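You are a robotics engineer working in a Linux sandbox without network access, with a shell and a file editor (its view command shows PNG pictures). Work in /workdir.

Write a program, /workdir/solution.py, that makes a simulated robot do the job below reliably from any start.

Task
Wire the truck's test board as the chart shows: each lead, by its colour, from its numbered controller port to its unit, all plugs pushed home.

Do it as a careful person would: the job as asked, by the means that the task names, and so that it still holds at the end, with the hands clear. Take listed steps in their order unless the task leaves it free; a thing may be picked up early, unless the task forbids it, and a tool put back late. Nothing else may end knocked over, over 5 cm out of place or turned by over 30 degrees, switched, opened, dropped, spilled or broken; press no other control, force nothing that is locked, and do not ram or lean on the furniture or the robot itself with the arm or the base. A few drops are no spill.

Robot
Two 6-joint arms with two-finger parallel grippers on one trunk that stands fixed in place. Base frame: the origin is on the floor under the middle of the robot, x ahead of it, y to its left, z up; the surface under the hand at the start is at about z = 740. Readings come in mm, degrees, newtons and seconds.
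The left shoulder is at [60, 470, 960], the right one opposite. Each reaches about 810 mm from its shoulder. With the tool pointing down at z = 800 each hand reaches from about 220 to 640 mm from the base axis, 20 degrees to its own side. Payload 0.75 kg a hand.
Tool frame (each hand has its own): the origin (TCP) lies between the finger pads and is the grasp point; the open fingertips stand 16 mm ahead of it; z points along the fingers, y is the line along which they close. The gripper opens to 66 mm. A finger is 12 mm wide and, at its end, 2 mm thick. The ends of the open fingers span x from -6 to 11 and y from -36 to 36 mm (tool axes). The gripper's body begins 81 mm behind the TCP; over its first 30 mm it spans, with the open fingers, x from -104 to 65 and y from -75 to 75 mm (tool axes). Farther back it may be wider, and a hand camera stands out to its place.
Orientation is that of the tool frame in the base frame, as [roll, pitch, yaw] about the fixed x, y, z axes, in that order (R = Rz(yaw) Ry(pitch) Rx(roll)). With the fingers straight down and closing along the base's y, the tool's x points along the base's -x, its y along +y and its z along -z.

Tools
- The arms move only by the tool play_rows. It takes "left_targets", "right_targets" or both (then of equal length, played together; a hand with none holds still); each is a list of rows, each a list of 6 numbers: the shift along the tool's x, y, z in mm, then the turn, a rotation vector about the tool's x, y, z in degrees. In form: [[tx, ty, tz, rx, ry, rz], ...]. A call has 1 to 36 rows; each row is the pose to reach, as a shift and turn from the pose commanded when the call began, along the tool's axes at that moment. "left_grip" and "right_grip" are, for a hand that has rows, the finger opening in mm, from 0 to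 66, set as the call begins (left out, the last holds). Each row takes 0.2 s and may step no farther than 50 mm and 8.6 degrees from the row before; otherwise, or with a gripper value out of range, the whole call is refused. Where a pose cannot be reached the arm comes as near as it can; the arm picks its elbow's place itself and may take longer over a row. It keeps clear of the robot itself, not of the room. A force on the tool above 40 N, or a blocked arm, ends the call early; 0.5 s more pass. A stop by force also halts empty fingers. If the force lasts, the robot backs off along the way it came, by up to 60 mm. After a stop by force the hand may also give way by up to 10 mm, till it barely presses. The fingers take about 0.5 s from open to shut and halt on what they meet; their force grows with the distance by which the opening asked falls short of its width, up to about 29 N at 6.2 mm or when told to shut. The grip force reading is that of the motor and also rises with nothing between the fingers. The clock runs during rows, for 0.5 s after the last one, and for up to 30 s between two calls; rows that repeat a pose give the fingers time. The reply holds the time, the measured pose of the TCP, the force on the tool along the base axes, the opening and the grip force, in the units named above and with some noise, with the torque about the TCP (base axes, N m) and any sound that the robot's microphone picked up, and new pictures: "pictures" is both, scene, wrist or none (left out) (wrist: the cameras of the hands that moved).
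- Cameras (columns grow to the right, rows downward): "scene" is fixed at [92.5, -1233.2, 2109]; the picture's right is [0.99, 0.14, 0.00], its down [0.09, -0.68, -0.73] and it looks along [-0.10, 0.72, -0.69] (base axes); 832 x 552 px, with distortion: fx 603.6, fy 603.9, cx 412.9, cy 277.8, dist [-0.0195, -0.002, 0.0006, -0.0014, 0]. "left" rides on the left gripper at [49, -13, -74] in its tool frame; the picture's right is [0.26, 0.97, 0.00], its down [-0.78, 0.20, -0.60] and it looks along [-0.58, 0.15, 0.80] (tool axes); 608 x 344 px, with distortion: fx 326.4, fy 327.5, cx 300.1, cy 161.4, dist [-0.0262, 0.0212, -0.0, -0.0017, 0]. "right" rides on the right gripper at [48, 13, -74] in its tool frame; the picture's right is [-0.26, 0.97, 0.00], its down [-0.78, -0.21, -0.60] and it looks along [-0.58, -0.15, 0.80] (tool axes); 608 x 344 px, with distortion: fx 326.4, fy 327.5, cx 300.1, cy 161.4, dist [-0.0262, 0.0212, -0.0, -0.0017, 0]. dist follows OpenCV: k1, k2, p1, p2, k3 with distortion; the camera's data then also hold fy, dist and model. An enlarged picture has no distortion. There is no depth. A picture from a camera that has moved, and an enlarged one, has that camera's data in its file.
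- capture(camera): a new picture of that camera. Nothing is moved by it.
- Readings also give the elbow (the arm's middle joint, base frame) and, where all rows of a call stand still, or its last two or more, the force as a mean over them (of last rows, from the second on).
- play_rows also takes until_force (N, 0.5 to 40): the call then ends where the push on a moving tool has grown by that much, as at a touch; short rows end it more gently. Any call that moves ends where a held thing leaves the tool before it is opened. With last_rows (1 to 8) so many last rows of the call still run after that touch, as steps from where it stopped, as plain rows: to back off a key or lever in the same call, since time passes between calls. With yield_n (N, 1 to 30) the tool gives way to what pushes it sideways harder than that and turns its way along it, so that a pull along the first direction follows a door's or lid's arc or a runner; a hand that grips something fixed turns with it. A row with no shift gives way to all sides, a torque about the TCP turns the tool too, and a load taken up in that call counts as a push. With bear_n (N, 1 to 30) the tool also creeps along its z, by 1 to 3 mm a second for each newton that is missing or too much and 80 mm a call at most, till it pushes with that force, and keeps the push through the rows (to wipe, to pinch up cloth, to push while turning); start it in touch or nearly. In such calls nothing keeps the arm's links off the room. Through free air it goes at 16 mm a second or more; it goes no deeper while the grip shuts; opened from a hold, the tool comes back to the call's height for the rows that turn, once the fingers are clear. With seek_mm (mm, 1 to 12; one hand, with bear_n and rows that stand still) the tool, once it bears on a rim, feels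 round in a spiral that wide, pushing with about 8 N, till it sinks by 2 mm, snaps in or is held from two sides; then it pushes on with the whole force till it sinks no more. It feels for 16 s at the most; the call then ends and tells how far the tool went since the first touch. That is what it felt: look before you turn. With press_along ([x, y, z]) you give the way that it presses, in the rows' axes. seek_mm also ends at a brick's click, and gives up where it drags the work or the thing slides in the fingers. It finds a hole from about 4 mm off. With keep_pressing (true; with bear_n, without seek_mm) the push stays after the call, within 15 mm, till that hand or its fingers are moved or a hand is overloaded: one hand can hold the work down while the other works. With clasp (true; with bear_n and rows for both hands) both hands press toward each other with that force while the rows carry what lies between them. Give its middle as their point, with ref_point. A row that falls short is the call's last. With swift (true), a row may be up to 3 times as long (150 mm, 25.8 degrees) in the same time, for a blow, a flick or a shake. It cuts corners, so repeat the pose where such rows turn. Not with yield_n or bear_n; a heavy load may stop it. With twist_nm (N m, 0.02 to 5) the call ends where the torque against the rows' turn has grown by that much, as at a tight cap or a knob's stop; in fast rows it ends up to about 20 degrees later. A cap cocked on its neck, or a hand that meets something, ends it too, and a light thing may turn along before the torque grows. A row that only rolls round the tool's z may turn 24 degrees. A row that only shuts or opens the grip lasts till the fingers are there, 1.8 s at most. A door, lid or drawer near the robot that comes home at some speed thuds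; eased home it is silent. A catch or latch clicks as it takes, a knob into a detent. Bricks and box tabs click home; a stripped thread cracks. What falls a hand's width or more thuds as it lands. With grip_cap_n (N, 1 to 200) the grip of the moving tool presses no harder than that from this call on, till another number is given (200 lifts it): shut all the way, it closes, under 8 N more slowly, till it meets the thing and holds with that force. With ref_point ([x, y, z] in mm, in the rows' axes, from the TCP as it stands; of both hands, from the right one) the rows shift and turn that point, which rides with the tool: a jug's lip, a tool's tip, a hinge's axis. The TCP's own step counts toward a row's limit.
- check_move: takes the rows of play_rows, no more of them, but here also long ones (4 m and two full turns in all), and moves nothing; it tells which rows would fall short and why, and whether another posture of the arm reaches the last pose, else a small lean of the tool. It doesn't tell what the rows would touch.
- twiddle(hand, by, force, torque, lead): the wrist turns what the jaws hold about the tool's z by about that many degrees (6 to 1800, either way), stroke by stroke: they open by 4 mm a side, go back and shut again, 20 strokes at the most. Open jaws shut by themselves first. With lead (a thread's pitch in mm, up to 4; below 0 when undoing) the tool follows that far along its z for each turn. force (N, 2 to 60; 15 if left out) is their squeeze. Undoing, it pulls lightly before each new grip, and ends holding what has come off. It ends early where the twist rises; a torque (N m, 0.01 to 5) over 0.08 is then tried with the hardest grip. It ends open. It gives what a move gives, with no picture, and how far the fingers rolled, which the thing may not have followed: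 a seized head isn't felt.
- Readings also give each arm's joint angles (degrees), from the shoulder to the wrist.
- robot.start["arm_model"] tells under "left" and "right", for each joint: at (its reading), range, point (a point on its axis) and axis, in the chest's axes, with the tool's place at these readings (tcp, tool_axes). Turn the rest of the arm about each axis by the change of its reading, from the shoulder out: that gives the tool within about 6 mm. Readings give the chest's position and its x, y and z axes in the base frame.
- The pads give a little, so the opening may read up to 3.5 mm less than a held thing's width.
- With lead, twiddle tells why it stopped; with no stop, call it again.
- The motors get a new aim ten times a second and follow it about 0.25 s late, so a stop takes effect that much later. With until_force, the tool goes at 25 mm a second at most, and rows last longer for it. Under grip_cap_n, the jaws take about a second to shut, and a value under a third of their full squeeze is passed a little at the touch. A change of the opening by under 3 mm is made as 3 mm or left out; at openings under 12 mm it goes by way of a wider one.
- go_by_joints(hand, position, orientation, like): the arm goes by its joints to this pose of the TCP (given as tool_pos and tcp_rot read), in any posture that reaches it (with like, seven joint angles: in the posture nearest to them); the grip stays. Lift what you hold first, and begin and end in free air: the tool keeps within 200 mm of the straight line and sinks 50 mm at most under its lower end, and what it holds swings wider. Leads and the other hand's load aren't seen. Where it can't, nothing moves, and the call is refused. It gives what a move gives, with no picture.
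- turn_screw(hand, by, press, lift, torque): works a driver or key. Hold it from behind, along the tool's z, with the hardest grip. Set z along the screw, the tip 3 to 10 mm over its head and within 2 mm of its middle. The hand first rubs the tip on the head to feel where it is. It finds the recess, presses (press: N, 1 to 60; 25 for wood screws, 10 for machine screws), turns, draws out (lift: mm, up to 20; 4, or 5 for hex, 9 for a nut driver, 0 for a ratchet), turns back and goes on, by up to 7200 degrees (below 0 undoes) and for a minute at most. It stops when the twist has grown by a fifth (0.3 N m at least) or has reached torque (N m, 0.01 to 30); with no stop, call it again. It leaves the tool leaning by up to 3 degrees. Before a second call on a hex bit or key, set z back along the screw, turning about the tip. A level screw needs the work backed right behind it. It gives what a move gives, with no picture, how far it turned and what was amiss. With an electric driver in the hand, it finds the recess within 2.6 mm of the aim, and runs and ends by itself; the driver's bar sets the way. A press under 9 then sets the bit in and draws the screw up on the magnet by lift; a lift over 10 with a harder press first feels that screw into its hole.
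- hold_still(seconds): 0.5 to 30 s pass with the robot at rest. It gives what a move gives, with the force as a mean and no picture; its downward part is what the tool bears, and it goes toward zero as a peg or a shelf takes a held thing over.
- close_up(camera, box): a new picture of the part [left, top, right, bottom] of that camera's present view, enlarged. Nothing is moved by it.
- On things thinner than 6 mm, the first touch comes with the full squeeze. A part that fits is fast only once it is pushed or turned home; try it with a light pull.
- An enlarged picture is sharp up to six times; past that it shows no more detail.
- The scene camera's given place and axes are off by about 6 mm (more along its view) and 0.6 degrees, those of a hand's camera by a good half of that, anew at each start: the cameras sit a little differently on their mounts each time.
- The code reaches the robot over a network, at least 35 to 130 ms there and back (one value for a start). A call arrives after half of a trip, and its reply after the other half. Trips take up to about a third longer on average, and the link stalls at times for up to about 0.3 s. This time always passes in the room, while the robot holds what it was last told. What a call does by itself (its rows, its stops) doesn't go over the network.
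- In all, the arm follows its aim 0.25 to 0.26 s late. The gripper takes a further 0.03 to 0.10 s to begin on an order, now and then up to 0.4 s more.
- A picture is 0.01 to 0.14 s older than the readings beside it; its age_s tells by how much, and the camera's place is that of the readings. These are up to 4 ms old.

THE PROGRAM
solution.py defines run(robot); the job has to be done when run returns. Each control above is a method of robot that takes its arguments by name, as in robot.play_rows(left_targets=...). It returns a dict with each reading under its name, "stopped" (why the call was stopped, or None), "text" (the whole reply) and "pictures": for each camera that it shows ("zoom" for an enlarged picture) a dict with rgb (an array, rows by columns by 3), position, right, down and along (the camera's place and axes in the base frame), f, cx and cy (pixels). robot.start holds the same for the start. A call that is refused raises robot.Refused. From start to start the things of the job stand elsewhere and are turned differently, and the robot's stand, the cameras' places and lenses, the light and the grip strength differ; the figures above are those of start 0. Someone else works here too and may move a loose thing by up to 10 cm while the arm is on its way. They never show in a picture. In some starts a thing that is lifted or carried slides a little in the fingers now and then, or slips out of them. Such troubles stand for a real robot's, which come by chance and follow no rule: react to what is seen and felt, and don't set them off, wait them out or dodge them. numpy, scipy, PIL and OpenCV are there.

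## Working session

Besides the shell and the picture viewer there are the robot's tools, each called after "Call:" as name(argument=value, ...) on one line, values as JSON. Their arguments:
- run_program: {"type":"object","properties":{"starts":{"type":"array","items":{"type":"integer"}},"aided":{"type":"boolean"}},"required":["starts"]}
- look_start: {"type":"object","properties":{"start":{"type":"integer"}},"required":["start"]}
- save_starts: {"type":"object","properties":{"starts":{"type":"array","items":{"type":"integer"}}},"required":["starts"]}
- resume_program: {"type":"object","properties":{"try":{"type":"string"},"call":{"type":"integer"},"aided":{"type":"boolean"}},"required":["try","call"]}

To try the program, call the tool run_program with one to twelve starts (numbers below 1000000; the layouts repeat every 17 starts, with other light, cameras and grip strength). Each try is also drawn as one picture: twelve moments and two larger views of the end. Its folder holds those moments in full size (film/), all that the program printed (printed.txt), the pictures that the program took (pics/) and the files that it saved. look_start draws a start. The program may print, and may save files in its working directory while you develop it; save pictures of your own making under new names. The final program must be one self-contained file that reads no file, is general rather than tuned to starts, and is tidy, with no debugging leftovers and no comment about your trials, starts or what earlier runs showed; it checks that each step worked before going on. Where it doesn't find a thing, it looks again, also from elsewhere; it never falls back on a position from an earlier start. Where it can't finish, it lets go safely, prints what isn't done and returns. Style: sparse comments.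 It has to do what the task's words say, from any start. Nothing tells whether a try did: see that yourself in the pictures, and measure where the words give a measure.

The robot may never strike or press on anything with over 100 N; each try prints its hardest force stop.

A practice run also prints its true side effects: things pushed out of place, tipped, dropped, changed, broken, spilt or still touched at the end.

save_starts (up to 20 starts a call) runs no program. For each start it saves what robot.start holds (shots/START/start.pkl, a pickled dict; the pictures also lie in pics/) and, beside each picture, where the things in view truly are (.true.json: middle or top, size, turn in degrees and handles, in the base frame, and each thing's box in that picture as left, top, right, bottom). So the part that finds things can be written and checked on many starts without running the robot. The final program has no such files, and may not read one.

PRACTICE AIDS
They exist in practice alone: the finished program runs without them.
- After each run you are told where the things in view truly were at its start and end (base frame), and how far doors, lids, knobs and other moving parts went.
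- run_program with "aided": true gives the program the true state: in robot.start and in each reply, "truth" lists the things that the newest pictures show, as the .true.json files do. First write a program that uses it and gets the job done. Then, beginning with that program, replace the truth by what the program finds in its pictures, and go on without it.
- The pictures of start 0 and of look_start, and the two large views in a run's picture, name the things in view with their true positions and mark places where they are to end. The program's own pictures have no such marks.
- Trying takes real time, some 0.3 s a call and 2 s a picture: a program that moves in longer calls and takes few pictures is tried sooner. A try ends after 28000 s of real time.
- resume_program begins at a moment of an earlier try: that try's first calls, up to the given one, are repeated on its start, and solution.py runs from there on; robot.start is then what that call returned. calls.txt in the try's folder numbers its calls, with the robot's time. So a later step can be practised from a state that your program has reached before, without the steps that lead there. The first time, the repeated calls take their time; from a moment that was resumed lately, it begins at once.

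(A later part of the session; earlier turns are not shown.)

View /workdir/runs/031_start56/film.png

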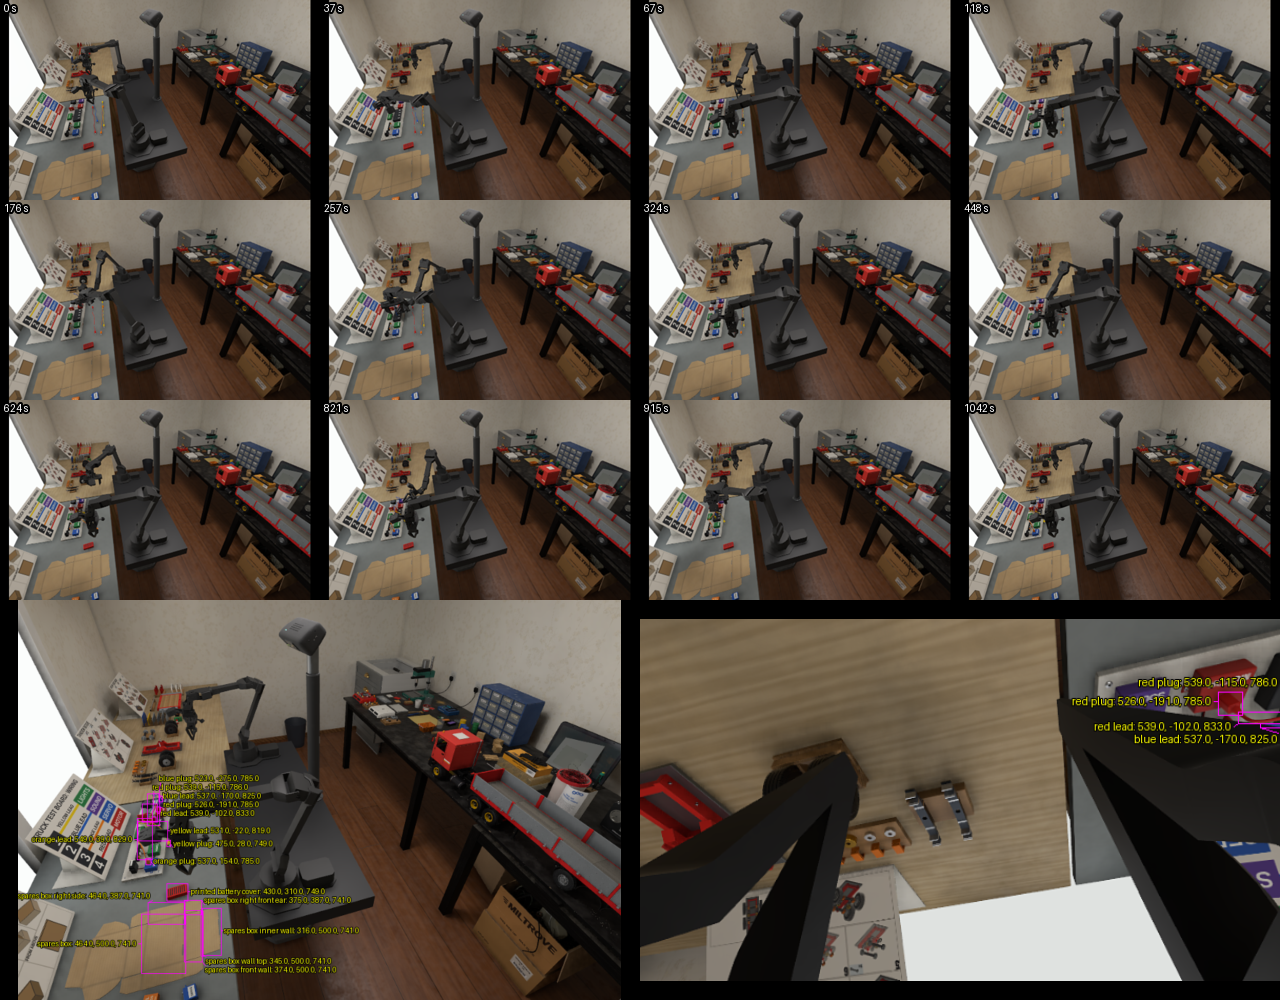

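```bash
cd /workdir && awk '/^\[(38[0-9]|39[0-9]|4[0-8][0-9]) /' runs/031_start56/log.txt | grep -vE " press | move " | cut -c1-200; python vw.py 031_start56 3 520 104 105 110 111 119 120 121 122 123 124 125 126 2>&1 | grep -v "^\["
```

```text
[381 v104] seat_gap -0.0 0.98/98 0.74/82 0.80/85 0.52/57 0.28/30 
[386 v105] find_board [-0.98  1.23 -0.25  0.18  0.14 -0.18] 0.8 173
[386 v105] find_plugs yellow(381,73,745 160 s0.86) yellow(484,-85,755 167 s0.69)
[386 v105] survey yellow(381,73,745 160 s0.86) yellow(484,-85,755 167 s0.69) []
[386 v105] plan 12.4 r yellow(484,-85,755 167 s0.69) (-14, 0, 0) ->(array([ 381., -277.]), -90); 55
[391 v106] find_plugs yellow(483,-84,756 177 s0.76) yellow(483,-85,756 177 s0.75)
[391 v106] close_look yellow(483,-85,756 177 s0.76) 0.97/67 0.97/67 0.98/102 
[393 v107] find_plugs yellow(483,-85,756 177 s0.77)
[393 v107] close_look yellow(483,-85,755 177 s0.77) 1.00/70 1.00/107 
[396 v107] grip 0 10.9 31.0
[401 v109] pinches False
[401 v109] take True
[402 v109] carry True [ 24.  17. 119.  20.  40. -81.] 10.9
[404 v109] grip 26 25.9 0.1
[405 v109] lay_down
[407 v110] find_board [ 0.49  1.17  1.12  0.23 -0.09  0.04] 0.71 219
[407 v110] find_plugs yellow(488,20,745 -175 s0.69)
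[410 v111] find_board [ 0.66  0.76 -1.21  0.14  0.08 -0.07] 0.86 80
[410 v111] find_plugs yellow(393,-237,745 -155 s0.90)
[410 v111] survey yellow(393,-237,745 -155 s0.90) yellow(488,20,745 -175 s0.69) []
[410 v111] plan 21.5 r yellow(393,-237,745 -155 s0.90) (17,) ->1; 2
[413 v112] find_plugs yellow(393,-236,745 -156 s0.86)
[413 v112] close_look yellow(392,-236,747 -156 s0.86) 0.58/39 0.77/82 
[415 v113] find_plugs yellow(393,-236,746 -157 s0.87)
[415 v113] close_look yellow(392,-236,747 -156 s0.87) 0.74/50 0.79/84 
[418 v113] grip 0 10.9 30.7
[420 v114] in_hand [ 5.42 -1.5  16.3 ] slant 18.7 gap 10.9 1.00/94 0.34/26 1.00/94
[420 v114] take True
[422 v114] carry True [  61.   47.   91. -111.   47.  139.] 10.9
[423 v115] in_hand [ 5.81 -1.18 16.58] slant 18.8 gap 10.9 1.00/85 0.48/42 1.00/85
[425 v115] watch True [ 40.  22.  79.   4.  69. -25.]
[426 v116] sight_plug d [-2.   0.6  0. ] 1.9 tip [-1.1  2.1 12.4] 0.74/105 0.85/68 
[429 v116] touch_down 2.8
[430 v117] sight_plug d [-1.9  2.4 -0. ] -0.9 tip [-13.5   1.5  -0.1] 0.66/142 0.87/71 
[438 v117] enters True [-1.1  0.  -4.9]
[441 v117] push True 14
[441 v117] plug_in True
[442 v117] grip 22 21.8 0.0
[446 v118] seat_gap -0.7 0.82/222 0.94/102 0.94/101 0.94/99 0.54/58 
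[451 v119] find_board [-0.12  2.08  0.37  0.32  0.05  0.14] 0.82 245
[451 v119] find_plugs yellow(472,25,745 125 s0.83)
[451 v119] survey yellow(472,25,745 125 s0.83) []
[451 v119] plan -8.6 l yellow(472,25,745 125 s0.83) (-28, 25, 0) ->(array([309., 132.]), 150); 29
[456 v120] close_look None 0.27/13 
[457 v120] take False
[459 v121] find_board [-2.14  1.6   0.19  0.22  0.27 -0.16] 0.81 182
[459 v121] find_plugs yellow(474,21,745 116 s0.70)
[459 v121] survey yellow(474,21,745 116 s0.70) []
[459 v121] plan 0
[463 v122] find_board [-0.71  1.68  0.66  0.29  0.09  0.11] 0.84 250
[463 v122] find_plugs yellow(472,25,745 125 s0.87)
[463 v122] survey yellow(472,25,745 125 s0.87) []
[463 v122] plan -2.6 l yellow(472,25,745 125 s0.87) (-28, 25, 0) ->(array([309., 132.]), 150); 29
[468 v123] find_plugs yellow(472,25,747 117 s0.54)
[468 v123] close_look yellow(468,29,752 119 s0.54) 0.53/24 0.80/56 
[470 v124] find_plugs yellow(472,26,748 123 s0.67)
[470 v124] close_look yellow(468,29,752 121 s0.67) 0.52/25 0.63/48 
[473 v124] grip 0 0.0 24.0
[474 v124] grip 26 25.7 0.0
[475 v124] take False
[477 v125] find_board [-0.45  0.94 -0.08  0.16  0.09 -0.15] 0.83 184
[477 v125] find_plugs yellow(478,28,745 107 s0.72)
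[477 v125] survey yellow(478,28,745 107 s0.72) []
[477 v125] plan 0
[481 v126] find_board [-0.54  1.57  0.72  0.24 -0.    0.13] 0.82 240
[481 v126] find_plugs yellow(478,32,745 117 s0.82)
[481 v126] survey yellow(478,32,745 117 s0.82) []
[481 v126] plan 0
[485 v127] find_board [-0.09  1.46 -0.16  0.18  0.06 -0.17] 0.83 176
[488 v130] find_plugs yellow(479,28,745 107 s0.75)
[488 v130] find_plugs yellow(479,28,745 107 s0.79)
[488 v130] find_plugs yellow(479,28,745 107 s0.79)
```

View /workdir/v/a.png

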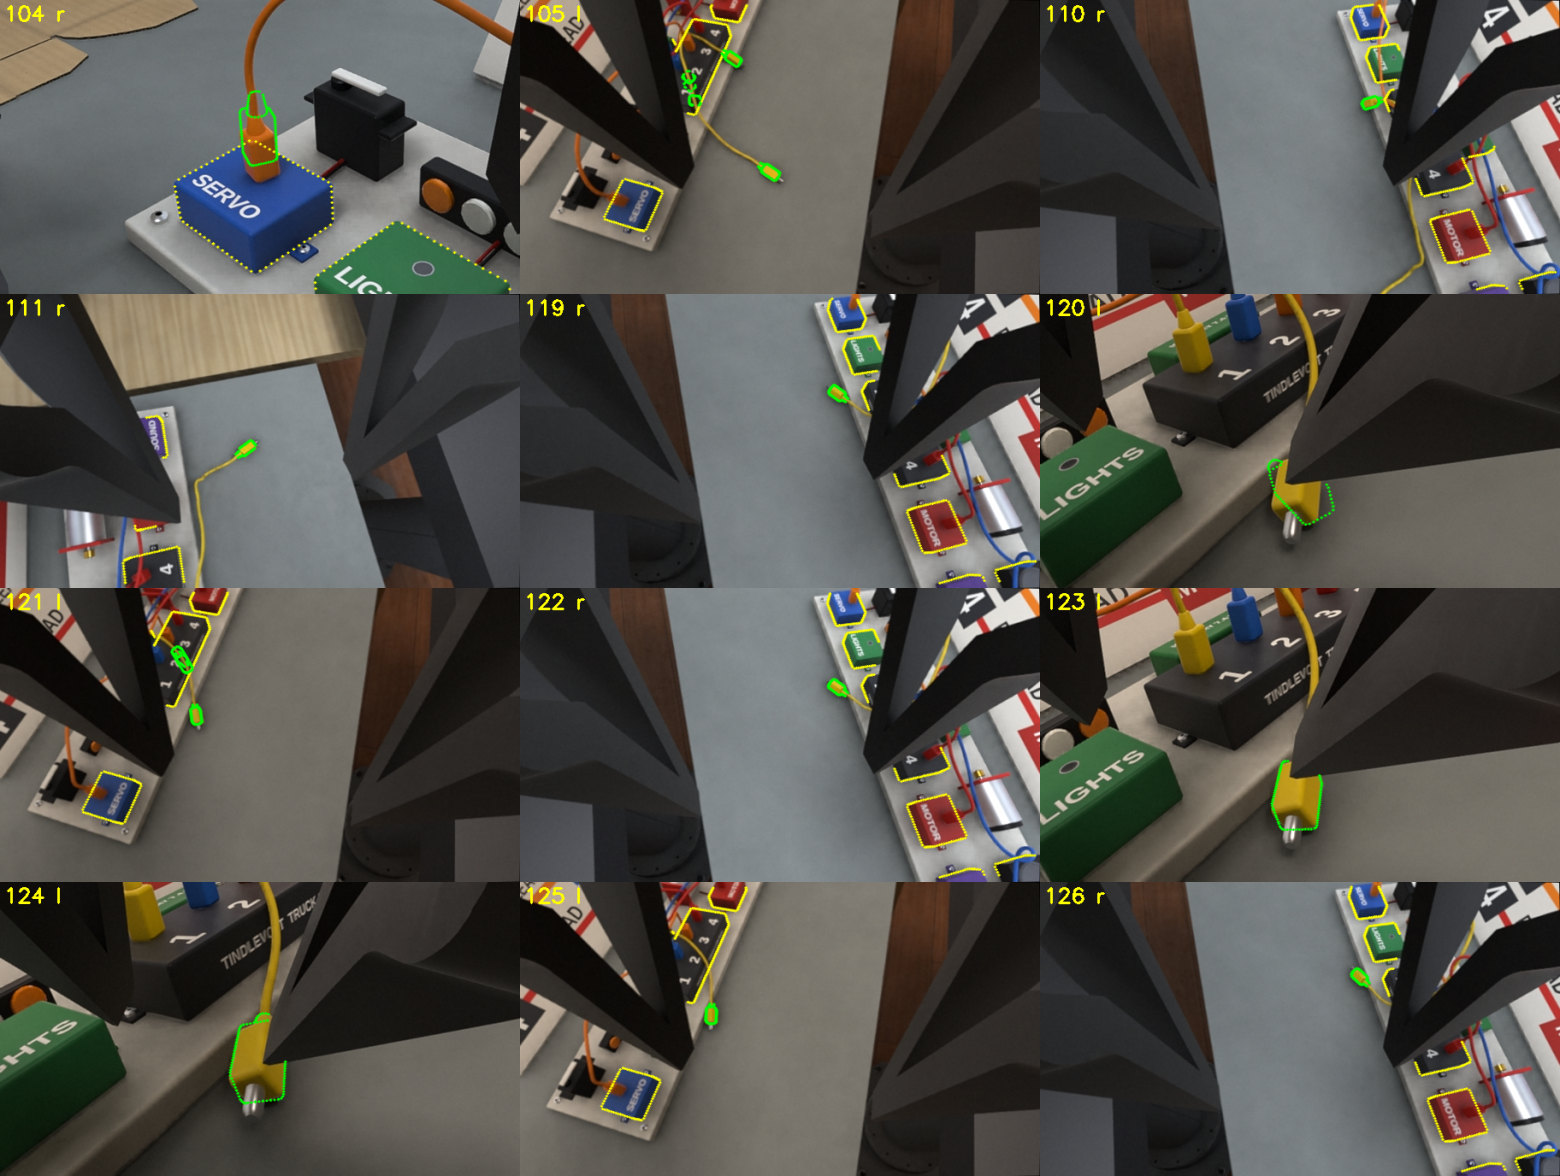

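```bash
cd /workdir && cat p1.py
```

```text
"""Wires the truck's test board as its chart shows.

One hand takes a plug off the table and stands it over its socket, the other hand's camera
lines it up, and the plug is pushed home. Units: mm, degrees, newtons.
"""
import copy
import itertools
from collections import namedtuple

import cv2
import numpy as np
from numpy.linalg import inv, norm

# ---------------------------------------------------------------- geometry

UP = np.array([0., 0., 1.])


def turn(vector):
    return cv2.Rodrigues(np.radians(np.asarray(vector, float)))[0]


def turn_of(rotation):
    return np.degrees(cv2.Rodrigues(np.ascontiguousarray(rotation))[0].ravel())


def frame(position=(0, 0, 0), rotation=np.eye(3)):
    pose = np.eye(4)
    pose[:3, :3], pose[:3, 3] = rotation, position
    return pose


def flat(x, y, z, yaw):
    return frame((x, y, z), turn((0, 0, yaw)))


def nudge(x):
    return frame(x[:3], turn(x[3:]))


def shifted(pose, shift):
    return frame(shift) @ pose


def pivoted(pose, pivot, vector):
    return pivot @ frame(rotation=turn(vector)) @ inv(pivot) @ pose


def difference(a, b):
    """Shift and turn from pose a to pose b, along the axes of a."""
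    return np.r_[(b[:3, 3] - a[:3, 3]) @ a[:3, :3], turn_of(a[:3, :3].T @ b[:3, :3])]


def place(pose, points):
    return np.asarray(points) @ pose[:3, :3].T + pose[:3, 3]


def heading(vector):
    return np.degrees(np.arctan2(vector[1], vector[0]))


def levelled(pose):
    return flat(*pose[:3, 3], heading(pose[:, 0]))


def wrap(angle):
    return (angle + 180) % 360 - 180


def pointing(azimuth, tilt):
    """Tool axes with the fingers tilted from straight down toward an azimuth."""
    return turn((0, 0, azimuth)) @ turn((0, -tilt, 0)) @ np.diag([-1., 1., -1.])


def estimate(residuals, sigma, start=None, rounds=5, outlier=1.):
    """Robust least squares with a zero-mean prior. Gives the estimate and its covariance."""
    prior = 1 / np.square(sigma, dtype=float)
    x = np.zeros(len(prior)) if start is None else start
    for _ in range(rounds):
        r = residuals(x)
        slope = np.column_stack([(residuals(x + d) - r) / .02 for d in np.eye(len(x)) * .02])
        weighted = slope.T / (1 + (r / outlier) ** 2)
        covariance = inv(weighted @ slope + np.diag(prior))
        x = x - covariance @ (weighted @ r + prior * x)
    return x, covariance


# ---------------------------------------------------------------- shapes of the things

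Solid = namedtuple('Solid', 'points colour')


def block(low, high, bevel=0.):
    middle, half = np.add(low, high) / 2, np.subtract(high, low) / 2
    return np.array([middle + np.array(sign) * (half - bevel + bevel * axis)
                     for sign in itertools.product((-1, 1), repeat=3) for axis in np.eye(3)])


def bounds(points, margin=0):
    return points.min(0) - margin, points.max(0) + margin


def box_distance(points, boxes):
    """Distance of each point from the nearest of some boxes, given as pairs of corners."""
    low, high = np.transpose(boxes, (1, 0, 2))
    beyond = np.maximum(low - points[:, None], points[:, None] - high)
    return (norm(np.maximum(beyond, 0), axis=2) + np.minimum(beyond.max(2), 0)).min(1)


def lathe(*rings):
    angles = np.radians(np.arange(0, 360, 20))
    return np.array([(x, r * np.cos(a), r * np.sin(a)) for x, r in rings for a in angles])


LEAD_COLOURS = ('red', 'orange', 'yellow', 'blue')
HUES = {'red': (-18, 12, .5), 'orange': (14, 39, .63), 'yellow': (42, 68, .48),
        'green': (100, 170, .3), 'blue': (200, 238, .45), 'purple': (245, 300, .28)}

# Board frame: x away from the robot, y to its left, z up from the table.
UNITS = {'blue': 215, 'green': 130, 'red': -130, 'purple': -215}
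SOCKETS = {**{port: np.array([-20, 90 - 36 * port, 36.1]) for port in (1, 2, 3, 4)},
           **{colour: np.array([-30, y, 34.1]) for colour, y in UNITS.items()}}
BOARD = [Solid(block((-56.5, -74.7, 12.3), (1.7, 74.7, 36.1), 1), 'dark'),
         Solid(block((23.8, -36.6, 12.3), (56.7, 36.6, 30.4), 1), 'green'),
         Solid(block((16.6, -237.2, 12.3), (60.4, -192.7, 35.1), 1), 'dark'),
         *(Solid(block((-59.4, y - 25.4, 12.3), (-15.1, y + 25.4, 34.1), 1), colour)
           for colour, y in UNITS.items())]
PLATE = ((-75, -260, 0), (75, 260, 12.3))
SUPPORTS = [bounds(solid.points) for solid in BOARD] + [PLATE]
RING_RADIUS = 3.7
BACK_ROW = ((8, -250, 0), (70, 250, 60))
CHART_ROOM = ((150, -600, 0), (500, 600, 280))

# Plug frame: origin in the middle of the body, x along the pin, which is 10 mm long.
BODY = block((-11, -5.85, -5.85), (11, 5.85, 5.85), 1.1)
BOOT = lathe((-11, 4.1), (-19, 2.7))
LEAD_LENGTH = 375


def plug_shape(colour):
    return [Solid(BODY, colour), Solid(BOOT, colour)]


def held(slant, lean=0, swivel=0):
    """Pose in the tool frame of a plug taken with the fingers slanted toward its pin."""
    axes = turn((0, -slant, 0)) @ turn((180 + lean, 0, 0)) @ turn((0, 0, swivel))
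    return frame((5, 0, 13), axes)


def upright(socket, azimuth):
    """Pose on the board of a plug that was pushed home by a hand pointing along an azimuth."""
    axes = np.array([[0., 0., -1.], [0., -1., 0.], [-1., 0., 0.]])
    return frame(SOCKETS[socket] + 11 * UP, turn((0, 0, azimuth)) @ axes)


# A finger's cross-sections in the tool frame: z, x from and to, y from and to beyond the gap.
FINGER = np.array([(16, -.7, 9.2, 0, 1.8), (-22.4, -14.15, 17, 3.65, 18.4), (-54, -25, 33, 6, 24)])
PALM = block((-32, -60, -130), (45, 60, -54))


def finger(side, gap, levels=FINGER[:, 0]):
    sections = [[np.interp(-z, -FINGER[:, 0], column) for column in FINGER.T] for z in levels]
    return np.array([(x, side * (gap / 2 + y), z) for z, x0, x1, y0, y1 in sections
                     for x in (x0, (x0 + x1) / 2, x1) for y in (y0, y1)])
```

```bash
cd /workdir && cat p4.py p5.py
```

```text
# ---------------------------------------------------------------- finding things in a picture

Plug = namedtuple('Plug', 'colour pose score')


def fit_fingers(pairs, mount):
    """The camera's shift and turn on its mount, from pairs of views that differ in the grip."""
    change = np.mean([norm(wide.tone - narrow.tone, axis=2) for wide, narrow in pairs], axis=0)
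    view = copy.copy(pairs[0][0])
    view.pose, view.blockers, view.silhouette = np.eye(4), [], True
    view.tone = 3 * np.log(change[..., None] + 1)
    view.masks = {'moved': opened(change > 1.5 * np.percentile(change, 20) + .4, 5)}
    gaps = np.mean([(wide.gap, narrow.gap) for wide, narrow in pairs], axis=0)
    tips = [Solid(finger(side, gap, FINGER[:2, 0]), 'moved') for side in (1, -1) for gap in gaps]
    fits = [view.fit(tips, lambda x: inv(mount @ nudge(x + (0, 0, z, 0, 0, 0))),
                     (3, 3, 6, .4, .4, .4), 1.5, (12, 7, 4, 3), search=24)
            for z in (-10, -3, 3, 10)]
    best = max(fits, key=lambda fit: fit.count)
    return best._replace(x=difference(mount, inv(best.pose)))


def fit_board(view, guess, spread, free, search=21):
    return view.fit(BOARD, view.about_camera(guess), np.array([3, 3, 4, .6, .6, .6]) * spread, 3,
                    (12, 7, 5, 3, 3), search=search, rings=[SOCKETS[socket] for socket in free])


def board_guesses(view, level):
    """Poses of the board that would explain two or more coloured patches as its units."""
    patches = []
    for colour in UNITS:
        patches.append([None])
        for centre, stats in view.blobs(opened(view.masks[colour], view.f / 50), 150)[:5]:
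            spot = view.on_level(centre, level + 26)
            if spot is not None and 700 < stats[4] * (view.depth(spot) / view.f) ** 2 < 6000:
                patches[-1].append((centre, spot))
    guesses = []
    for choice in itertools.product(*patches):
        pairs = [((-36, y, 26), *patch) for y, patch in zip(UNITS.values(), choice) if patch]
        if len(pairs) < 2:
            continue
        model, pixels, spots = map(np.array, zip(*pairs))
        yaw = wrap(heading(spots[0] - spots[-1]) - 90)
        if abs(yaw) > 45 or abs(norm(spots[0] - spots[-1]) / norm(model[0] - model[-1]) - 1) > .3:
            continue
        rough = flat(*(spots.mean(0) - turn((0, 0, yaw)) @ model.mean(0)), yaw)

        def where(x):
            return view.about_camera(rough @ flat(x[0], x[1], 0, x[2]))(x[3:])

        def misses(x):
            return (view.pixel(place(where(x), model)) - pixels).ravel() / 3

        x, _ = estimate(misses, (200, 200, 30, 8, 8, 8, 3, 3, 3), outlier=100)
        cost = np.sum(misses(x) ** 2) + np.sum((x[6:] / 3) ** 2) - 10 * len(pairs)
        guesses.append((cost, where(x)))
    return [pose for _, pose in sorted(guesses, key=lambda guess: guess[0])[:4]]


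def find_board(view, level, guess=None, free=SOCKETS):
    def good(fit):
        return fit.support > .5 and fit.count > 50

    if guess is not None:
        fit = fit_board(view, guess, 2, free)
        if good(fit):
            return fit
    fits = [fit_board(view, pose, 4, free) for pose in board_guesses(view, level)]
    return max(filter(good, fits), key=lambda fit: fit.count, default=None)


def lead_mask(view, colour, hidden):
    """Pixels of a lead's colour outside some shapes. Dark wood has the hue of orange."""
    mask = view.masks[colour] & (view.paint(hidden + view.blockers) == 0)
    return mask & view.bright if colour == 'orange' else mask


def plug_score(view, colour, pose):
    """How well a plug and the start of its cable at this pose match the colour in a picture."""
    middle, half = view.pixel(pose[:3, 3]), 45 * view.f / view.depth(pose[:3, 3])
    low, high = np.maximum([middle - half, middle + half], 0).astype(int)
    mask = view.masks[colour][low[1]:high[1], low[0]:high[0]]
    if mask.size == 0:
        return 0

    def share(*shapes, without=0):
        canvas = np.zeros(mask.shape, np.uint8)
        for points in shapes:
            corners = (view.pixel(place(pose, points)) - low) * 8
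            cv2.fillConvexPoly(canvas, cv2.convexHull(corners.astype(np.int32)), 1, shift=3)
        canvas &= np.uint8(1) - without
        return canvas, (mask & (canvas > 0)).sum() / max(canvas.sum(), 1)

    body, filled = share(BODY, BOOT)
    _, spilt = share(block((-22, -12, -6), (24, 12, 6)), without=body)
    _, cable = share(block((-32, -7, -4), (-21, 7, 2)), without=body)
    return filled - 2 * spilt + min(cable, .15) - .15


def resting_spot(view, pixel, board):
    """Where a plug that shows at a pixel would lie, on the table or on the board, or None."""
    top, foot = (view.on_level(pixel, board[2, 3] + height) for height in (44, 6))
    if foot is None:
        return None
    ray = place(inv(board), np.linspace(top, foot, 39))
    spot = ray[np.r_[box_distance(ray[:-1], SUPPORTS) < 5.5, True].argmax()]
    return place(board, spot) if spot[0] < 130 else None


def fit_plug(view, colour, rough, spread, step, reaches, search=0):
    """A plug's pose. The spread is its doubt along the base's axes and about its own."""
    def where(x):
        return shifted(rough @ frame(rotation=turn(x[3:])), x[:3])

    return view.fit(plug_shape(colour), where, spread, step, reaches, search)


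def find_plugs(view, colour, board, hidden):
    """The loose plugs of a colour, leaving out the pixels of some shapes."""
    mask = lead_mask(view, colour, hidden)
    width = cv2.distanceTransform(mask.astype(np.uint8), cv2.DIST_L2, 5)
    rows, columns = np.nonzero((width == cv2.dilate(width, np.ones((11, 11)))) & (width > 2.5))
    plugs, taken = [], []
    for row, column in sorted(zip(rows, columns), key=lambda at: -width[at])[:60]:
        spot = resting_spot(view, np.array([column, row]), board)
        if spot is None or any(norm(spot - other) < 12 for other in taken):
            continue
        scale = view.f / view.depth(spot)
        if not 4.2 < width[row, column] / scale < 11.5:
            continue
        taken.append(spot)
        perched = spot[2] > board[2, 3] + 7
        rough = max((flat(*spot, yaw) @ nudge((0, 0, 0, 0, pitch, 0)) @ frame((along, 0, 0))
                     for yaw in range(0, 360, 15) for along in (-3, 2, 7)
                     for pitch in ((0, 25, 50, -25) if perched else (0,))),
                    key=lambda pose: plug_score(view, colour, pose))
        spread = (6, 6, 5, 15, 12, 12) if perched else (5, 5, 1, .1, .1, 12)
        reaches = (max(3, 4 * scale), max(3, 2 * scale), 2)
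        pose = fit_plug(view, colour, rough, spread, 1.5, reaches).pose
        score = plug_score(view, colour, pose)
        if score > .5 and view.inside(view.pixel(place(pose, BODY)), 2).all():
            plugs.append(Plug(colour, pose, score - .15 * perched))
    return plugs


def cable_mask(view, colour, hidden, depth):
    """Pixels of a lead's colour, without the patches that are too wide for a lead at some depth."""
    return lead_mask(view, colour, hidden) & ~opened(view.masks[colour], 18 * view.f / depth)


def cable_points(view, colour, level, hidden):
    """Places on a level surface that show a lead's colour."""
    mask = cable_mask(view, colour, hidden, view.eye[2] - level)
    pixels = np.argwhere(mask[::2, ::2])[:, ::-1] * 2
    spots = [view.on_level(pixel, level + 2) for pixel in pixels]
    return np.reshape([spot for spot in spots if spot is not None], (-1, 3))


def find_crossings(view, hidden):
    """Pairs of colours (upper, lower) where one lead cuts the picture of another in two."""
    free = view.paint(hidden + view.blockers) == 0
    pieces = {}
    for colour in LEAD_COLOURS:
        mask = opened(view.masks[colour] & free, 3)
        _, labels, stats, _ = cv2.connectedComponentsWithStats(mask.astype(np.uint8))
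        pieces[colour] = labels * (stats[:, 4] > 150)[labels]
    crossings = []
    for upper, lower in itertools.permutations(LEAD_COLOURS, 2):
        for label in np.unique(pieces[upper])[1:]:
            near = cv2.dilate((pieces[upper] == label).astype(np.uint8), np.ones((11, 11))) > 0
            if np.count_nonzero(np.unique(pieces[lower][near])) > 1:
                crossings.append((upper, lower))
    return crossings


def read_chart(view, board):
    """{lead colour: (port, unit colour)} from the chart's rows, or None where it isn't plain."""
    across, up = np.meshgrid(np.arange(350., -350, -1), np.arange(380., -80, -1))
    pixels = view.pixel(place(board, np.dstack([170 + .4 * up, across, up])))
    seen = view.inside(pixels) & (view.sample(view.paint(view.blockers), pixels) == 0)
    masks = {colour: (view.sample(view.masks[colour], pixels) > .5) & seen for colour in HUES}
    solid = {colour: opened(~opened(~masks[colour], 27), 19) for colour in UNITS}
    choices = [[(colour, centre, stats) for centre, stats in view.blobs(solid[colour], 700)[:3]]
               for colour in UNITS]
    for tiles in itertools.product(*choices):
        tiles = sorted(tiles, key=lambda tile: tile[1][1])
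        steps = np.diff([centre for _, centre, _ in tiles], axis=0)
        if np.abs(steps - steps.mean(0)).max() > 18 or not 25 < steps[:, 1].mean() < 80:
            continue
        wiring = {}
        for port, (unit, (_, row), stats) in enumerate(tiles, 1):
            half, left = steps[:, 1].mean() * .42, stats[0]
            band = np.s_[int(row - half):int(row + half), max(0, left - 45):max(0, left - 5)]
            lengths = {colour: masks[colour][band].any(0).sum() for colour in LEAD_COLOURS}
            lead = max(lengths, key=lengths.get)
            if lengths[lead] > 25 and sum(lengths.values()) < 1.4 * lengths[lead]:
                wiring[lead] = (port, unit)
        if len(wiring) == len(LEAD_COLOURS):
            return wiring
    return None


# ---------------------------------------------------------------- the bench: what stands where

Sighting = namedtuple('Sighting', 'arm read camera whiten')
STAND = ((-200, -600, 0), (178, 600, 860))
# For the left hand: y of the target on the board, the hand's azimuth and tilt, and the distance.
BOARD_LOOKS = ((40, -70, 10, 330), (110, -90, -25, 330), (60, -10, 30, 280), (150, 0, 0, 280),
               (110, 90, -25, 330))


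def whitening(covariance, floor):
    return np.linalg.cholesky(inv(covariance + np.diag(np.square(floor)))).T


def stand_room(spheres):
    """Distance of some spheres from the robot's stand."""
    return (box_distance(spheres[:, :3], [STAND]) - spheres[:, 3]).min()


def apart(plug, other):
    return norm((plug.pose - other.pose)[:3, 3])


def coincide(plug, other):
    return plug.colour == other.colour and apart(plug, other) < 15


class Bench:
    """Keeps the places of the board and the plugs, and moves the hands about to look at them."""

    def __init__(self, robot):
        self.link = Link(robot)
        self.arms = [Arm(self.link, 'left'), Arm(self.link, 'right')]
        self.board, self.level = None, 740.
        self.seated = {}  # socket: Plug, its pose in the board frame
        self.loose, self.missed, self.cables, self.crossings = [], [], {}, []

    def other(self, arm):
        return self.arms[arm is self.arms[0]]

    def boxes(self):
        """What stands on and behind the board, in its frame."""
        plugs = [bounds(place(plug.pose, np.vstack([BODY, BOOT]))) for plug in self.seated.values()]
        return SUPPORTS + plugs + [BACK_ROW, CHART_ROOM]

    def arm_room(self, arm, spheres):
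        """Distance of an arm's spheres from the other arm and from the trunk."""
        other = self.other(arm)
        theirs = other.spheres(other.q, other.gap)
        gaps = norm(spheres[:, None, :3] - theirs[:, :3], axis=2) - spheres[:, 3:] - theirs[:, 3]
        return min(gaps.min(), (norm(spheres[:, :2], axis=1) - spheres[:, 3]).min() - 110)

    def board_room(self, spheres):
        local = place(inv(self.board), spheres[:, :3])
        return (box_distance(local, self.boxes()) - spheres[:, 3]).min()

    def air_room(self, arm, q):
        """How far an arm keeps from the space that the leads, the chart and the other arm need."""
        spheres = arm.spheres(q, arm.gap)
        room = min((spheres[:, 2] - spheres[:, 3]).min() - self.level - 130,
                   self.arm_room(arm, spheres) - 35)
        if self.board is not None:
            arches = ((-120, -260, 0), (60, 260, 170 if self.seated else 90))
            local = place(inv(self.board), spheres[:, :3])
            room = min(room, (box_distance(local, [arches, CHART_ROOM]) - spheres[:, 3]).min())
        return room

    def travel(self, arm, q, grip=None):
        """Takes an empty hand through free air. True if it arrived."""
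        least = min(0, self.air_room(arm, arm.q), self.air_room(arm, q)) - 5
        for rise in (None, 0, 60, 120):
            path = np.linspace(arm.q, q, 17) if rise is None else arm.swing(arm.q, q, rise)
            if all(self.air_room(arm, at) > least and arm.strain(at) < np.inf for at in path[1:]):
                return arm.follow(path, grip, pace=28)
        return False

    def park(self, arm):
        q = arm.inverse(frame((320, 450 * arm.side, self.level + 290), pointing(0, 10)))
        if np.abs(q - arm.q).max() > 5:
            if not self.travel(arm, q, 66):
                arm.move(shifted(arm.pose, (-30, 60 * arm.side, 40)))
                self.travel(arm, q, 66)
            arm.anchor()

    def face(self, arm, target, azimuth, tilt, distance, cost=lambda q: 0):
        """Turns the camera to a target, from as near the wished direction as the arm can."""
        options = []
        for a, t, d in itertools.product((0, -1, 1, -2, 2), (0, -1, 1, 2, 3), (0, -1, 1, 2, 3)):
            q = arm.aimed(target, azimuth + 15 * a, tilt + 10 * t, distance + 50 * d)
            if arm.strain(q) < np.inf:
                options.append(((abs(a) + abs(t) + abs(d)) / 2 + arm.strain(q) + cost(q), q))
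        options.sort(key=lambda option: option[0])
        clear = (q for _, q in options if self.air_room(arm, q) > 0)
        return any(self.travel(arm, q, 66) for q in itertools.islice(clear, 8))

    def on_board(self, *point):
        return place(self.board, point)

    def free_sockets(self):
        return [socket for socket in SOCKETS if socket not in self.seated]

    def calibrate(self):
        """Finds the board, and from its pictures the joints' offsets and the cameras' mounts."""
        self.board, sightings, fingers = None, [], {}
        pairs = {arm: [] for arm in self.arms}

        def sight(arm):
            view, read = arm.view(), arm.q - arm.offsets
            arm.grip(34)
            pairs[arm].append((view, arm.view()))
            fit = fit_fingers(pairs[arm], arm.given_mount)
            if fit.count > 90:
                fingers[arm] = fit
            known = any(sighting.arm is arm for sighting in sightings)
            fit = find_board(view, self.level, self.board if known else None, self.free_sockets())
            if fit:
                sightings.append(Sighting(arm, read, inv(fit.pose) @ view.pose,
                                          whitening(4 * fit.covariance, [.6] * 3 + [.12] * 3)))
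                self.adjust(sightings, fingers)
            return fit

        for arm in self.arms:
            self.park(self.other(arm))
            s = arm.side
            for x, y in ((520, 0), (520, 200 * s), (380, 0), (520, -200 * s), (640, 100 * s)):
                if self.face(arm, (x, y, self.level), -60 * s, 10, 470) and sight(arm):
                    break
            if self.board is None:
                continue
            for y, azimuth, tilt, distance in BOARD_LOOKS:
                if self.face(arm, self.on_board(-30, y * s, 30), azimuth * s, tilt, distance):
                    sight(arm)
        if any(sum(sighting.arm is arm for sighting in sightings) < 3 for arm in self.arms):
            return False
        return len(fingers) == 2 and self.adjust(sightings, fingers) < 3

    def adjust(self, sightings, fingers):
        """Fits both arms and the board to all sightings. Gives the worst sighting's misfit."""
        first = sightings[0]
        seen = first.arm.forward(first.read) @ first.arm.given_mount @ inv(first.camera)
        rough = flat(seen[0, 3], seen[1, 3], 740, heading(seen[:, 0]))

        def residuals(x):
            board, own = rough @ flat(*x[24:]), dict(zip(self.arms, x[:24].reshape(2, 12)))
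            misses = [whiten @ difference(board @ camera, arm.forward(read + own[arm][:6])
                                          @ arm.given_mount @ nudge(own[arm][6:]))
                      for arm, read, camera, whiten in sightings]
            misses += [whitening(4 * fit.covariance, [.1] * 3 + [.02] * 3) @ (own[arm][6:] - fit.x)
                       for arm, fit in fingers.items()]
            return np.concatenate(misses)

        sigma = [1.5, 1.5, 1.5, 3, 3, 4, 3, 3, 6, .4, .4, .4] * 2 + [100, 100, 2, 20]
        x, _ = estimate(residuals, sigma, rounds=3, outlier=1e4)
        x, _ = estimate(residuals, sigma, x, rounds=3, outlier=3)
        for arm, own in zip(self.arms, x[:24].reshape(2, 12)):
            arm.offsets, arm.mount = own[:6], arm.given_mount @ nudge(own[6:])
        self.board = rough @ flat(*x[24:])
        self.level = self.board[2, 3]
        return np.sqrt(np.mean(residuals(x).reshape(-1, 6) ** 2, axis=1)).max()

    def read_chart(self):
        """The wiring on which two pictures of the chart agree."""
        readings = []
        for distance, y in itertools.product((520, 440), (-70, 0, -140, -210, 70, -280, 140)):
            for arm in reversed(self.arms):
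                self.park(self.other(arm))
                if self.face(arm, self.on_board(230, y, 150), -15 * arm.side, 35, distance):
                    wiring = read_chart(arm.view(), self.board)
                    if wiring and wiring in readings:
                        return wiring
                    readings.append(wiring)
        return None

    def track_board(self, view):
        """Finds the board in a picture and takes over its place if it has moved."""
        fit = find_board(view, self.level, self.board, self.free_sockets())
        if fit and fit.count > 90:
            near = place(inv(self.board), view.on_level(view.centre, self.level + 30))
            near = np.clip(near, (-50, -220, 30), (0, 220, 30))
            if norm((place(fit.pose, near) - place(self.board, near))[:2]) > 6:
                self.board = shifted(levelled(fit.pose), (self.level - fit.pose[2, 3]) * UP)
        return fit

    def hidden(self):
        return [place(self.board, block(*box)) for box in self.boxes()]

    def perched(self, plug):
        return plug.pose[2, 3] > self.level + 12

    def alike(self, colour):
        """Shapes around the things on the board that have a lead's colour."""
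        boxes = [bounds(solid.points, 3) for solid in BOARD if solid.colour == colour]
        boxes += [bounds(place(plug.pose, BODY), 4)
                  for plug in self.seated.values() if plug.colour == colour]
        boxes += [BACK_ROW] * (colour in ('red', 'orange'))
        return [place(self.board, block(*box)) for box in boxes]

    def plugs_in(self, view, colour):
        return find_plugs(view, colour, self.board, self.alike(colour))

    def other_leads(self, view, colour):
        """Pixels of the leads that have another colour."""
        masks = [view.masks[other] & (view.paint(self.alike(other)) == 0)
                 for other in LEAD_COLOURS if other != colour]
        return ~opened(~opened(np.any(masks, axis=0), 5), 3)

    def table_looks(self):
        """Rounds of looks for the left hand: x and y of the target, azimuth, tilt and distance."""
        back = self.board[0, 3]
        middle = (back + 180) / 2
        return [[(middle, 40, -90, -15, 380), (middle, 230, 90, -25, 400)],
                [(middle + 130, 280, 90, -25, 380), (middle - 60, 140, -90, -25, 300)],
                [(back - 90, 40, 0, -10, 300), (back - 90, 190, 0, -10, 300),
                 (back, 120, -45, -15, 330)],
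                [(middle + 60, 120, 0, -10, 300), (middle, 450, 90, -20, 380)]]

    def survey(self, wanted, side=1):
        """Looks for loose plugs, first from one side, till it has so many of each colour."""
        found, self.crossings = [], []
        self.cables = {colour: np.zeros((0, 3)) for colour in LEAD_COLOURS}
        piled = sum(count > 0 for count in wanted.values()) > 1
        rounds = self.table_looks()
        for looks, arm in itertools.product(rounds, self.arms[::side]):
            self.park(self.other(arm))
            for look in looks:
                (x, y, azimuth, tilt, distance), s = look, arm.side
                if not self.face(arm, (x, y * s, self.level), azimuth * s, tilt, distance):
                    continue
                views = [arm.view()]
                self.track_board(views[0])
                for along in (150, 50, -50) if piled and look == rounds[0][0] else ():
                    views.append(arm.view((x, along * s, self.level), 2.5))
                    self.crossings += find_crossings(views[-1], self.hidden())
                for view, colour in itertools.product(views, filter(self.lacks, LEAD_COLOURS)):
                    found += self.plugs_in(view, colour)
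                    points = cable_points(view, colour, self.level, self.hidden())
                    self.cables[colour] = np.vstack([self.cables[colour], points])
                self.loose = self.likeliest(found)
                if all(sum(plug.colour == colour for plug in self.loose) >= count
                       for colour, count in wanted.items()) and (not piled or s != side):
                    return

    def lacks(self, colour):
        """How many of a lead's plugs are still loose."""
        return 2 - sum(plug.colour == colour for plug in self.seated.values())

    def likeliest(self, found):
        """Of the plugs seen, the best ones that the leads can account for."""
        fixed = [plug._replace(pose=self.board @ plug.pose) for plug in self.seated.values()]
        loose = []
        for plug in sorted(found, key=lambda plug: -plug.score):
            spans = [apart(plug, other) for other in fixed + loose if other.colour == plug.colour]
            if (len(spans) < 2 and all(20 < span < LEAD_LENGTH for span in spans)
                    and sum(coincide(plug, other) for other in self.missed) < 3):
                loose.append(plug._replace(pose=levelled(plug.pose)))
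        return loose
```

```bash
cd /workdir && grep -E "survey|plan |pinches|crossing" runs/031_start56/log.txt | head -24 | cut -c1-330; python vw.py 031_start56 4 400 28 29 30 31 43 52 56 68 79 83 91 97 2>&1 | grep -v "^\["
```

```text
[76 v35] survey red(383,184,745 95 s0.95) blue(412,-287,745 -82 s0.92) blue(366,54,745 98 s0.92) yellow(311,127,745 91 s0.90) yellow(318,-216,745 -93 s0.90) red(411,-158,744 -85 s0.89) orange(335,205,745 88 s0.89) orange(313,-139,745 -95 s0.89) [('orange', 'yellow'), ('orange', 'yellow'), ('orange', 'yellow')]
[76 v35] plan 8.1 r blue(366,54,745 98 s0.92) (28,) ->purple; 67
[121 v44] survey yellow(318,-215,745 -93 s0.92) yellow(311,128,745 92 s0.88) orange(315,-139,745 -94 s0.86) red(413,-159,745 -85 s0.82) orange(335,204,745 86 s0.81) red(383,183,745 93 s0.78) blue(416,-380,745 -175 s0.69) []
[121 v44] plan -24.9 r blue(416,-380,745 -175 s0.69) (28,) ->2; 54
[176 v60] survey red(383,184,744 95 s0.95) yellow(318,-216,745 -93 s0.91) yellow(311,127,745 91 s0.90) red(411,-158,744 -85 s0.90) orange(313,-139,745 -95 s0.89) orange(335,204,745 87 s0.84) [('orange', 'yellow'), ('orange', 'yellow'), ('orange', 'yellow')]
[176 v60] plan 14.6 r red(411,-158,744 -85 s0.90) (28,) ->4; 47
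[219 v68] survey yellow(311,128,745 91 s0.89) orange(335,204,745 86 s0.81) red(394,127,745 124 s0.80) orange(314,-139,745 -95 s0.79) []
[219 v68] plan -15.0 l red(394,127,745 124 s0.80) (0, 0, 0) ->(array([287., -19.]), 160); 118
[237 v71] survey yellow(311,127,745 91 s0.87) red(285,-22,745 176 s0.84) yellow(318,-217,745 -92 s0.78) orange(315,-141,745 -104 s0.71) []
[237 v71] plan -24.8 r red(285,-22,745 176 s0.84) (28,) ->red; 35
[295 v87] survey yellow(318,-216,745 -92 s0.91) yellow(311,127,745 91 s0.90) orange(313,-139,745 -95 s0.89) orange(335,203,745 87 s0.80) [('orange', 'yellow'), ('orange', 'yellow'), ('orange', 'yellow')]
[295 v87] plan 16.7 r orange(313,-139,745 -95 s0.89) (28,) ->3; 39
[311 v92] pinches False
[342 v97] survey yellow(380,74,745 157 s0.89) orange(368,148,745 136 s0.85) []
[342 v97] plan -24.6 l orange(368,148,745 136 s0.85) (28,) ->blue; 8
[386 v105] survey yellow(381,73,745 160 s0.86) yellow(484,-85,755 167 s0.69) []
[386 v105] plan 12.4 r yellow(484,-85,755 167 s0.69) (-14, 0, 0) ->(array([ 381., -277.]), -90); 55
[401 v109] pinches False
[410 v111] survey yellow(393,-237,745 -155 s0.90) yellow(488,20,745 -175 s0.69) []
[410 v111] plan 21.5 r yellow(393,-237,745 -155 s0.90) (17,) ->1; 2
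[451 v119] survey yellow(472,25,745 125 s0.83) []
[451 v119] plan -8.6 l yellow(472,25,745 125 s0.83) (-28, 25, 0) ->(array([309., 132.]), 150); 29
[459 v121] survey yellow(474,21,745 116 s0.70) []
[459 v121] plan 0
```

View /workdir/v/a.png

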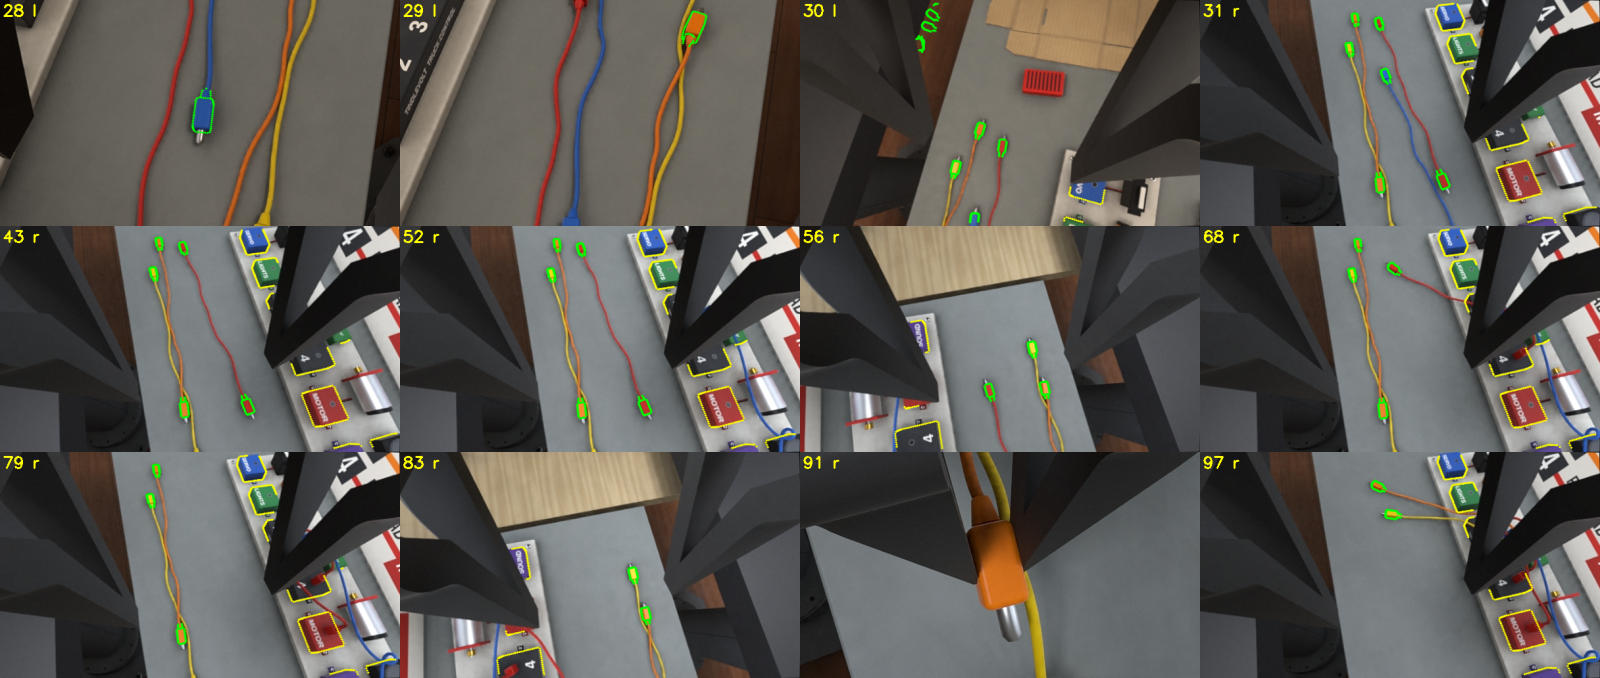

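```bash
cd /workdir && awk '/^\[(29[5-9]|3[0-3][0-9]) /' runs/031_start56/log.txt | grep -vE " press " | cut -c1-170 | head -40; python vw.py 031_start56 3 520 88 89 90 91 92 93 94 95 96 2>&1 | grep -v "^\["
```

```text
[295 v87] find_plugs orange(315,-141,745 -104 s0.77)
[295 v87] find_plugs yellow(311,127,745 91 s0.86) yellow(318,-217,745 -92 s0.81)
[295 v87] find_plugs yellow(311,127,745 91 s0.90)
[295 v87] find_plugs orange(314,-141,745 -95 s0.86)
[295 v87] survey yellow(318,-216,745 -92 s0.91) yellow(311,127,745 91 s0.90) orange(313,-139,745 -95 s0.89) orange(335,203,745 87 s0.80) [('orange', 'yellow'), ('orange',
[295 v87] plan 16.7 r orange(313,-139,745 -95 s0.89) (28,) ->3; 39
[299 v87] move True r [ 314. -128.  814.] err [0.  2.  1.1]
[300 v88] find_plugs orange(315,-140,744 -95 s0.89)
[300 v88] close_look orange(315,-140,743 -95 s0.89) 0.91/63 0.95/101 
[301 v88] move True r [ 316. -130.  780.] err [-0.   0.2  0.8]
[302 v89] find_plugs orange(315,-140,743 -95 s0.89)
[302 v89] close_look orange(315,-140,743 -96 s0.89) 0.94/66 0.95/103 
[303 v89] move True r [ 316. -130.  764.] err [0.4 1.1 1.4]
[304 v89] move True r [ 316. -130.  754.] err [0.6 1.4 0.4]
[305 v89] grip 0 11.6 30.3
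[306 v89] move True r [ 317. -129.  769.] err [-0.3 -2.7 -1.6]
[307 v90] in_hand [ 5.33 -1.25 15.5 ] slant 27.6 gap 11.4 0.98/105 0.31/34 0.90/98
[308 v90] move True r [ 316. -131.  812.] err [-0.8 -0.5  0.1]
[310 v91] move True r [ 316. -102.  832.] err [0.7 0.2 0.1]
[311 v92] pinches False
[311 v92] take True
[312 v92] carry True [  56.   37.  105. -112.   40.  141.] 11.1
[313 v93] in_hand [ 4.61 -1.15 15.77] slant 31.4 gap 11.1 0.96/79 0.97/88 0.32/33
[314 v93] move True r [530. -77. 822.] err [-1.   0.9 -1.3]
[315 v93] watch True [ 46.  32.  63.   3.  76. -19.]
[316 v94] sight_plug d [-2.5  0.1 -0.1] -4.5 tip [-4.9  1.  12.3] 0.58/80 0.81/47 
[317 v94] move True r [523. -77. 812.] err [-0.4  0.9  0.8]
[319 v94] touch_down 2.6
[320 v95] sight_plug d [-2.3  2.8 -0. ] -1.9 tip [-13.6   2.5  -0.1] 0.55/89 0.87/58 
[322 v95] move True r [522. -77. 819.] err [-0.1 -0.6 -2.4]
[323 v95] move True r [534. -80. 817.] err [-0.8 -1.2 -1.1]
[324 v95] move True r [534. -80. 811.] err [ 0.1  0.3 -0. ]
[325 v95] move True r [534. -80. 807.] err [ 0.2 -0.7  0.6]
[326 v95] move True r [534. -80. 803.] err [-0.  -0.4  0.1]
[328 v95] enters True [-0.3  0.5 -3.6]
[332 v95] push True 18
[332 v95] plug_in True
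[333 v95] grip 22 22.2 0.0
[334 v95] move True r [520. -83. 798.] err [ 0.6 -1.6 -0.6]
[335 v95] move True r [473. -92. 820.] err [ 1.2 -0.  -0.3]
```

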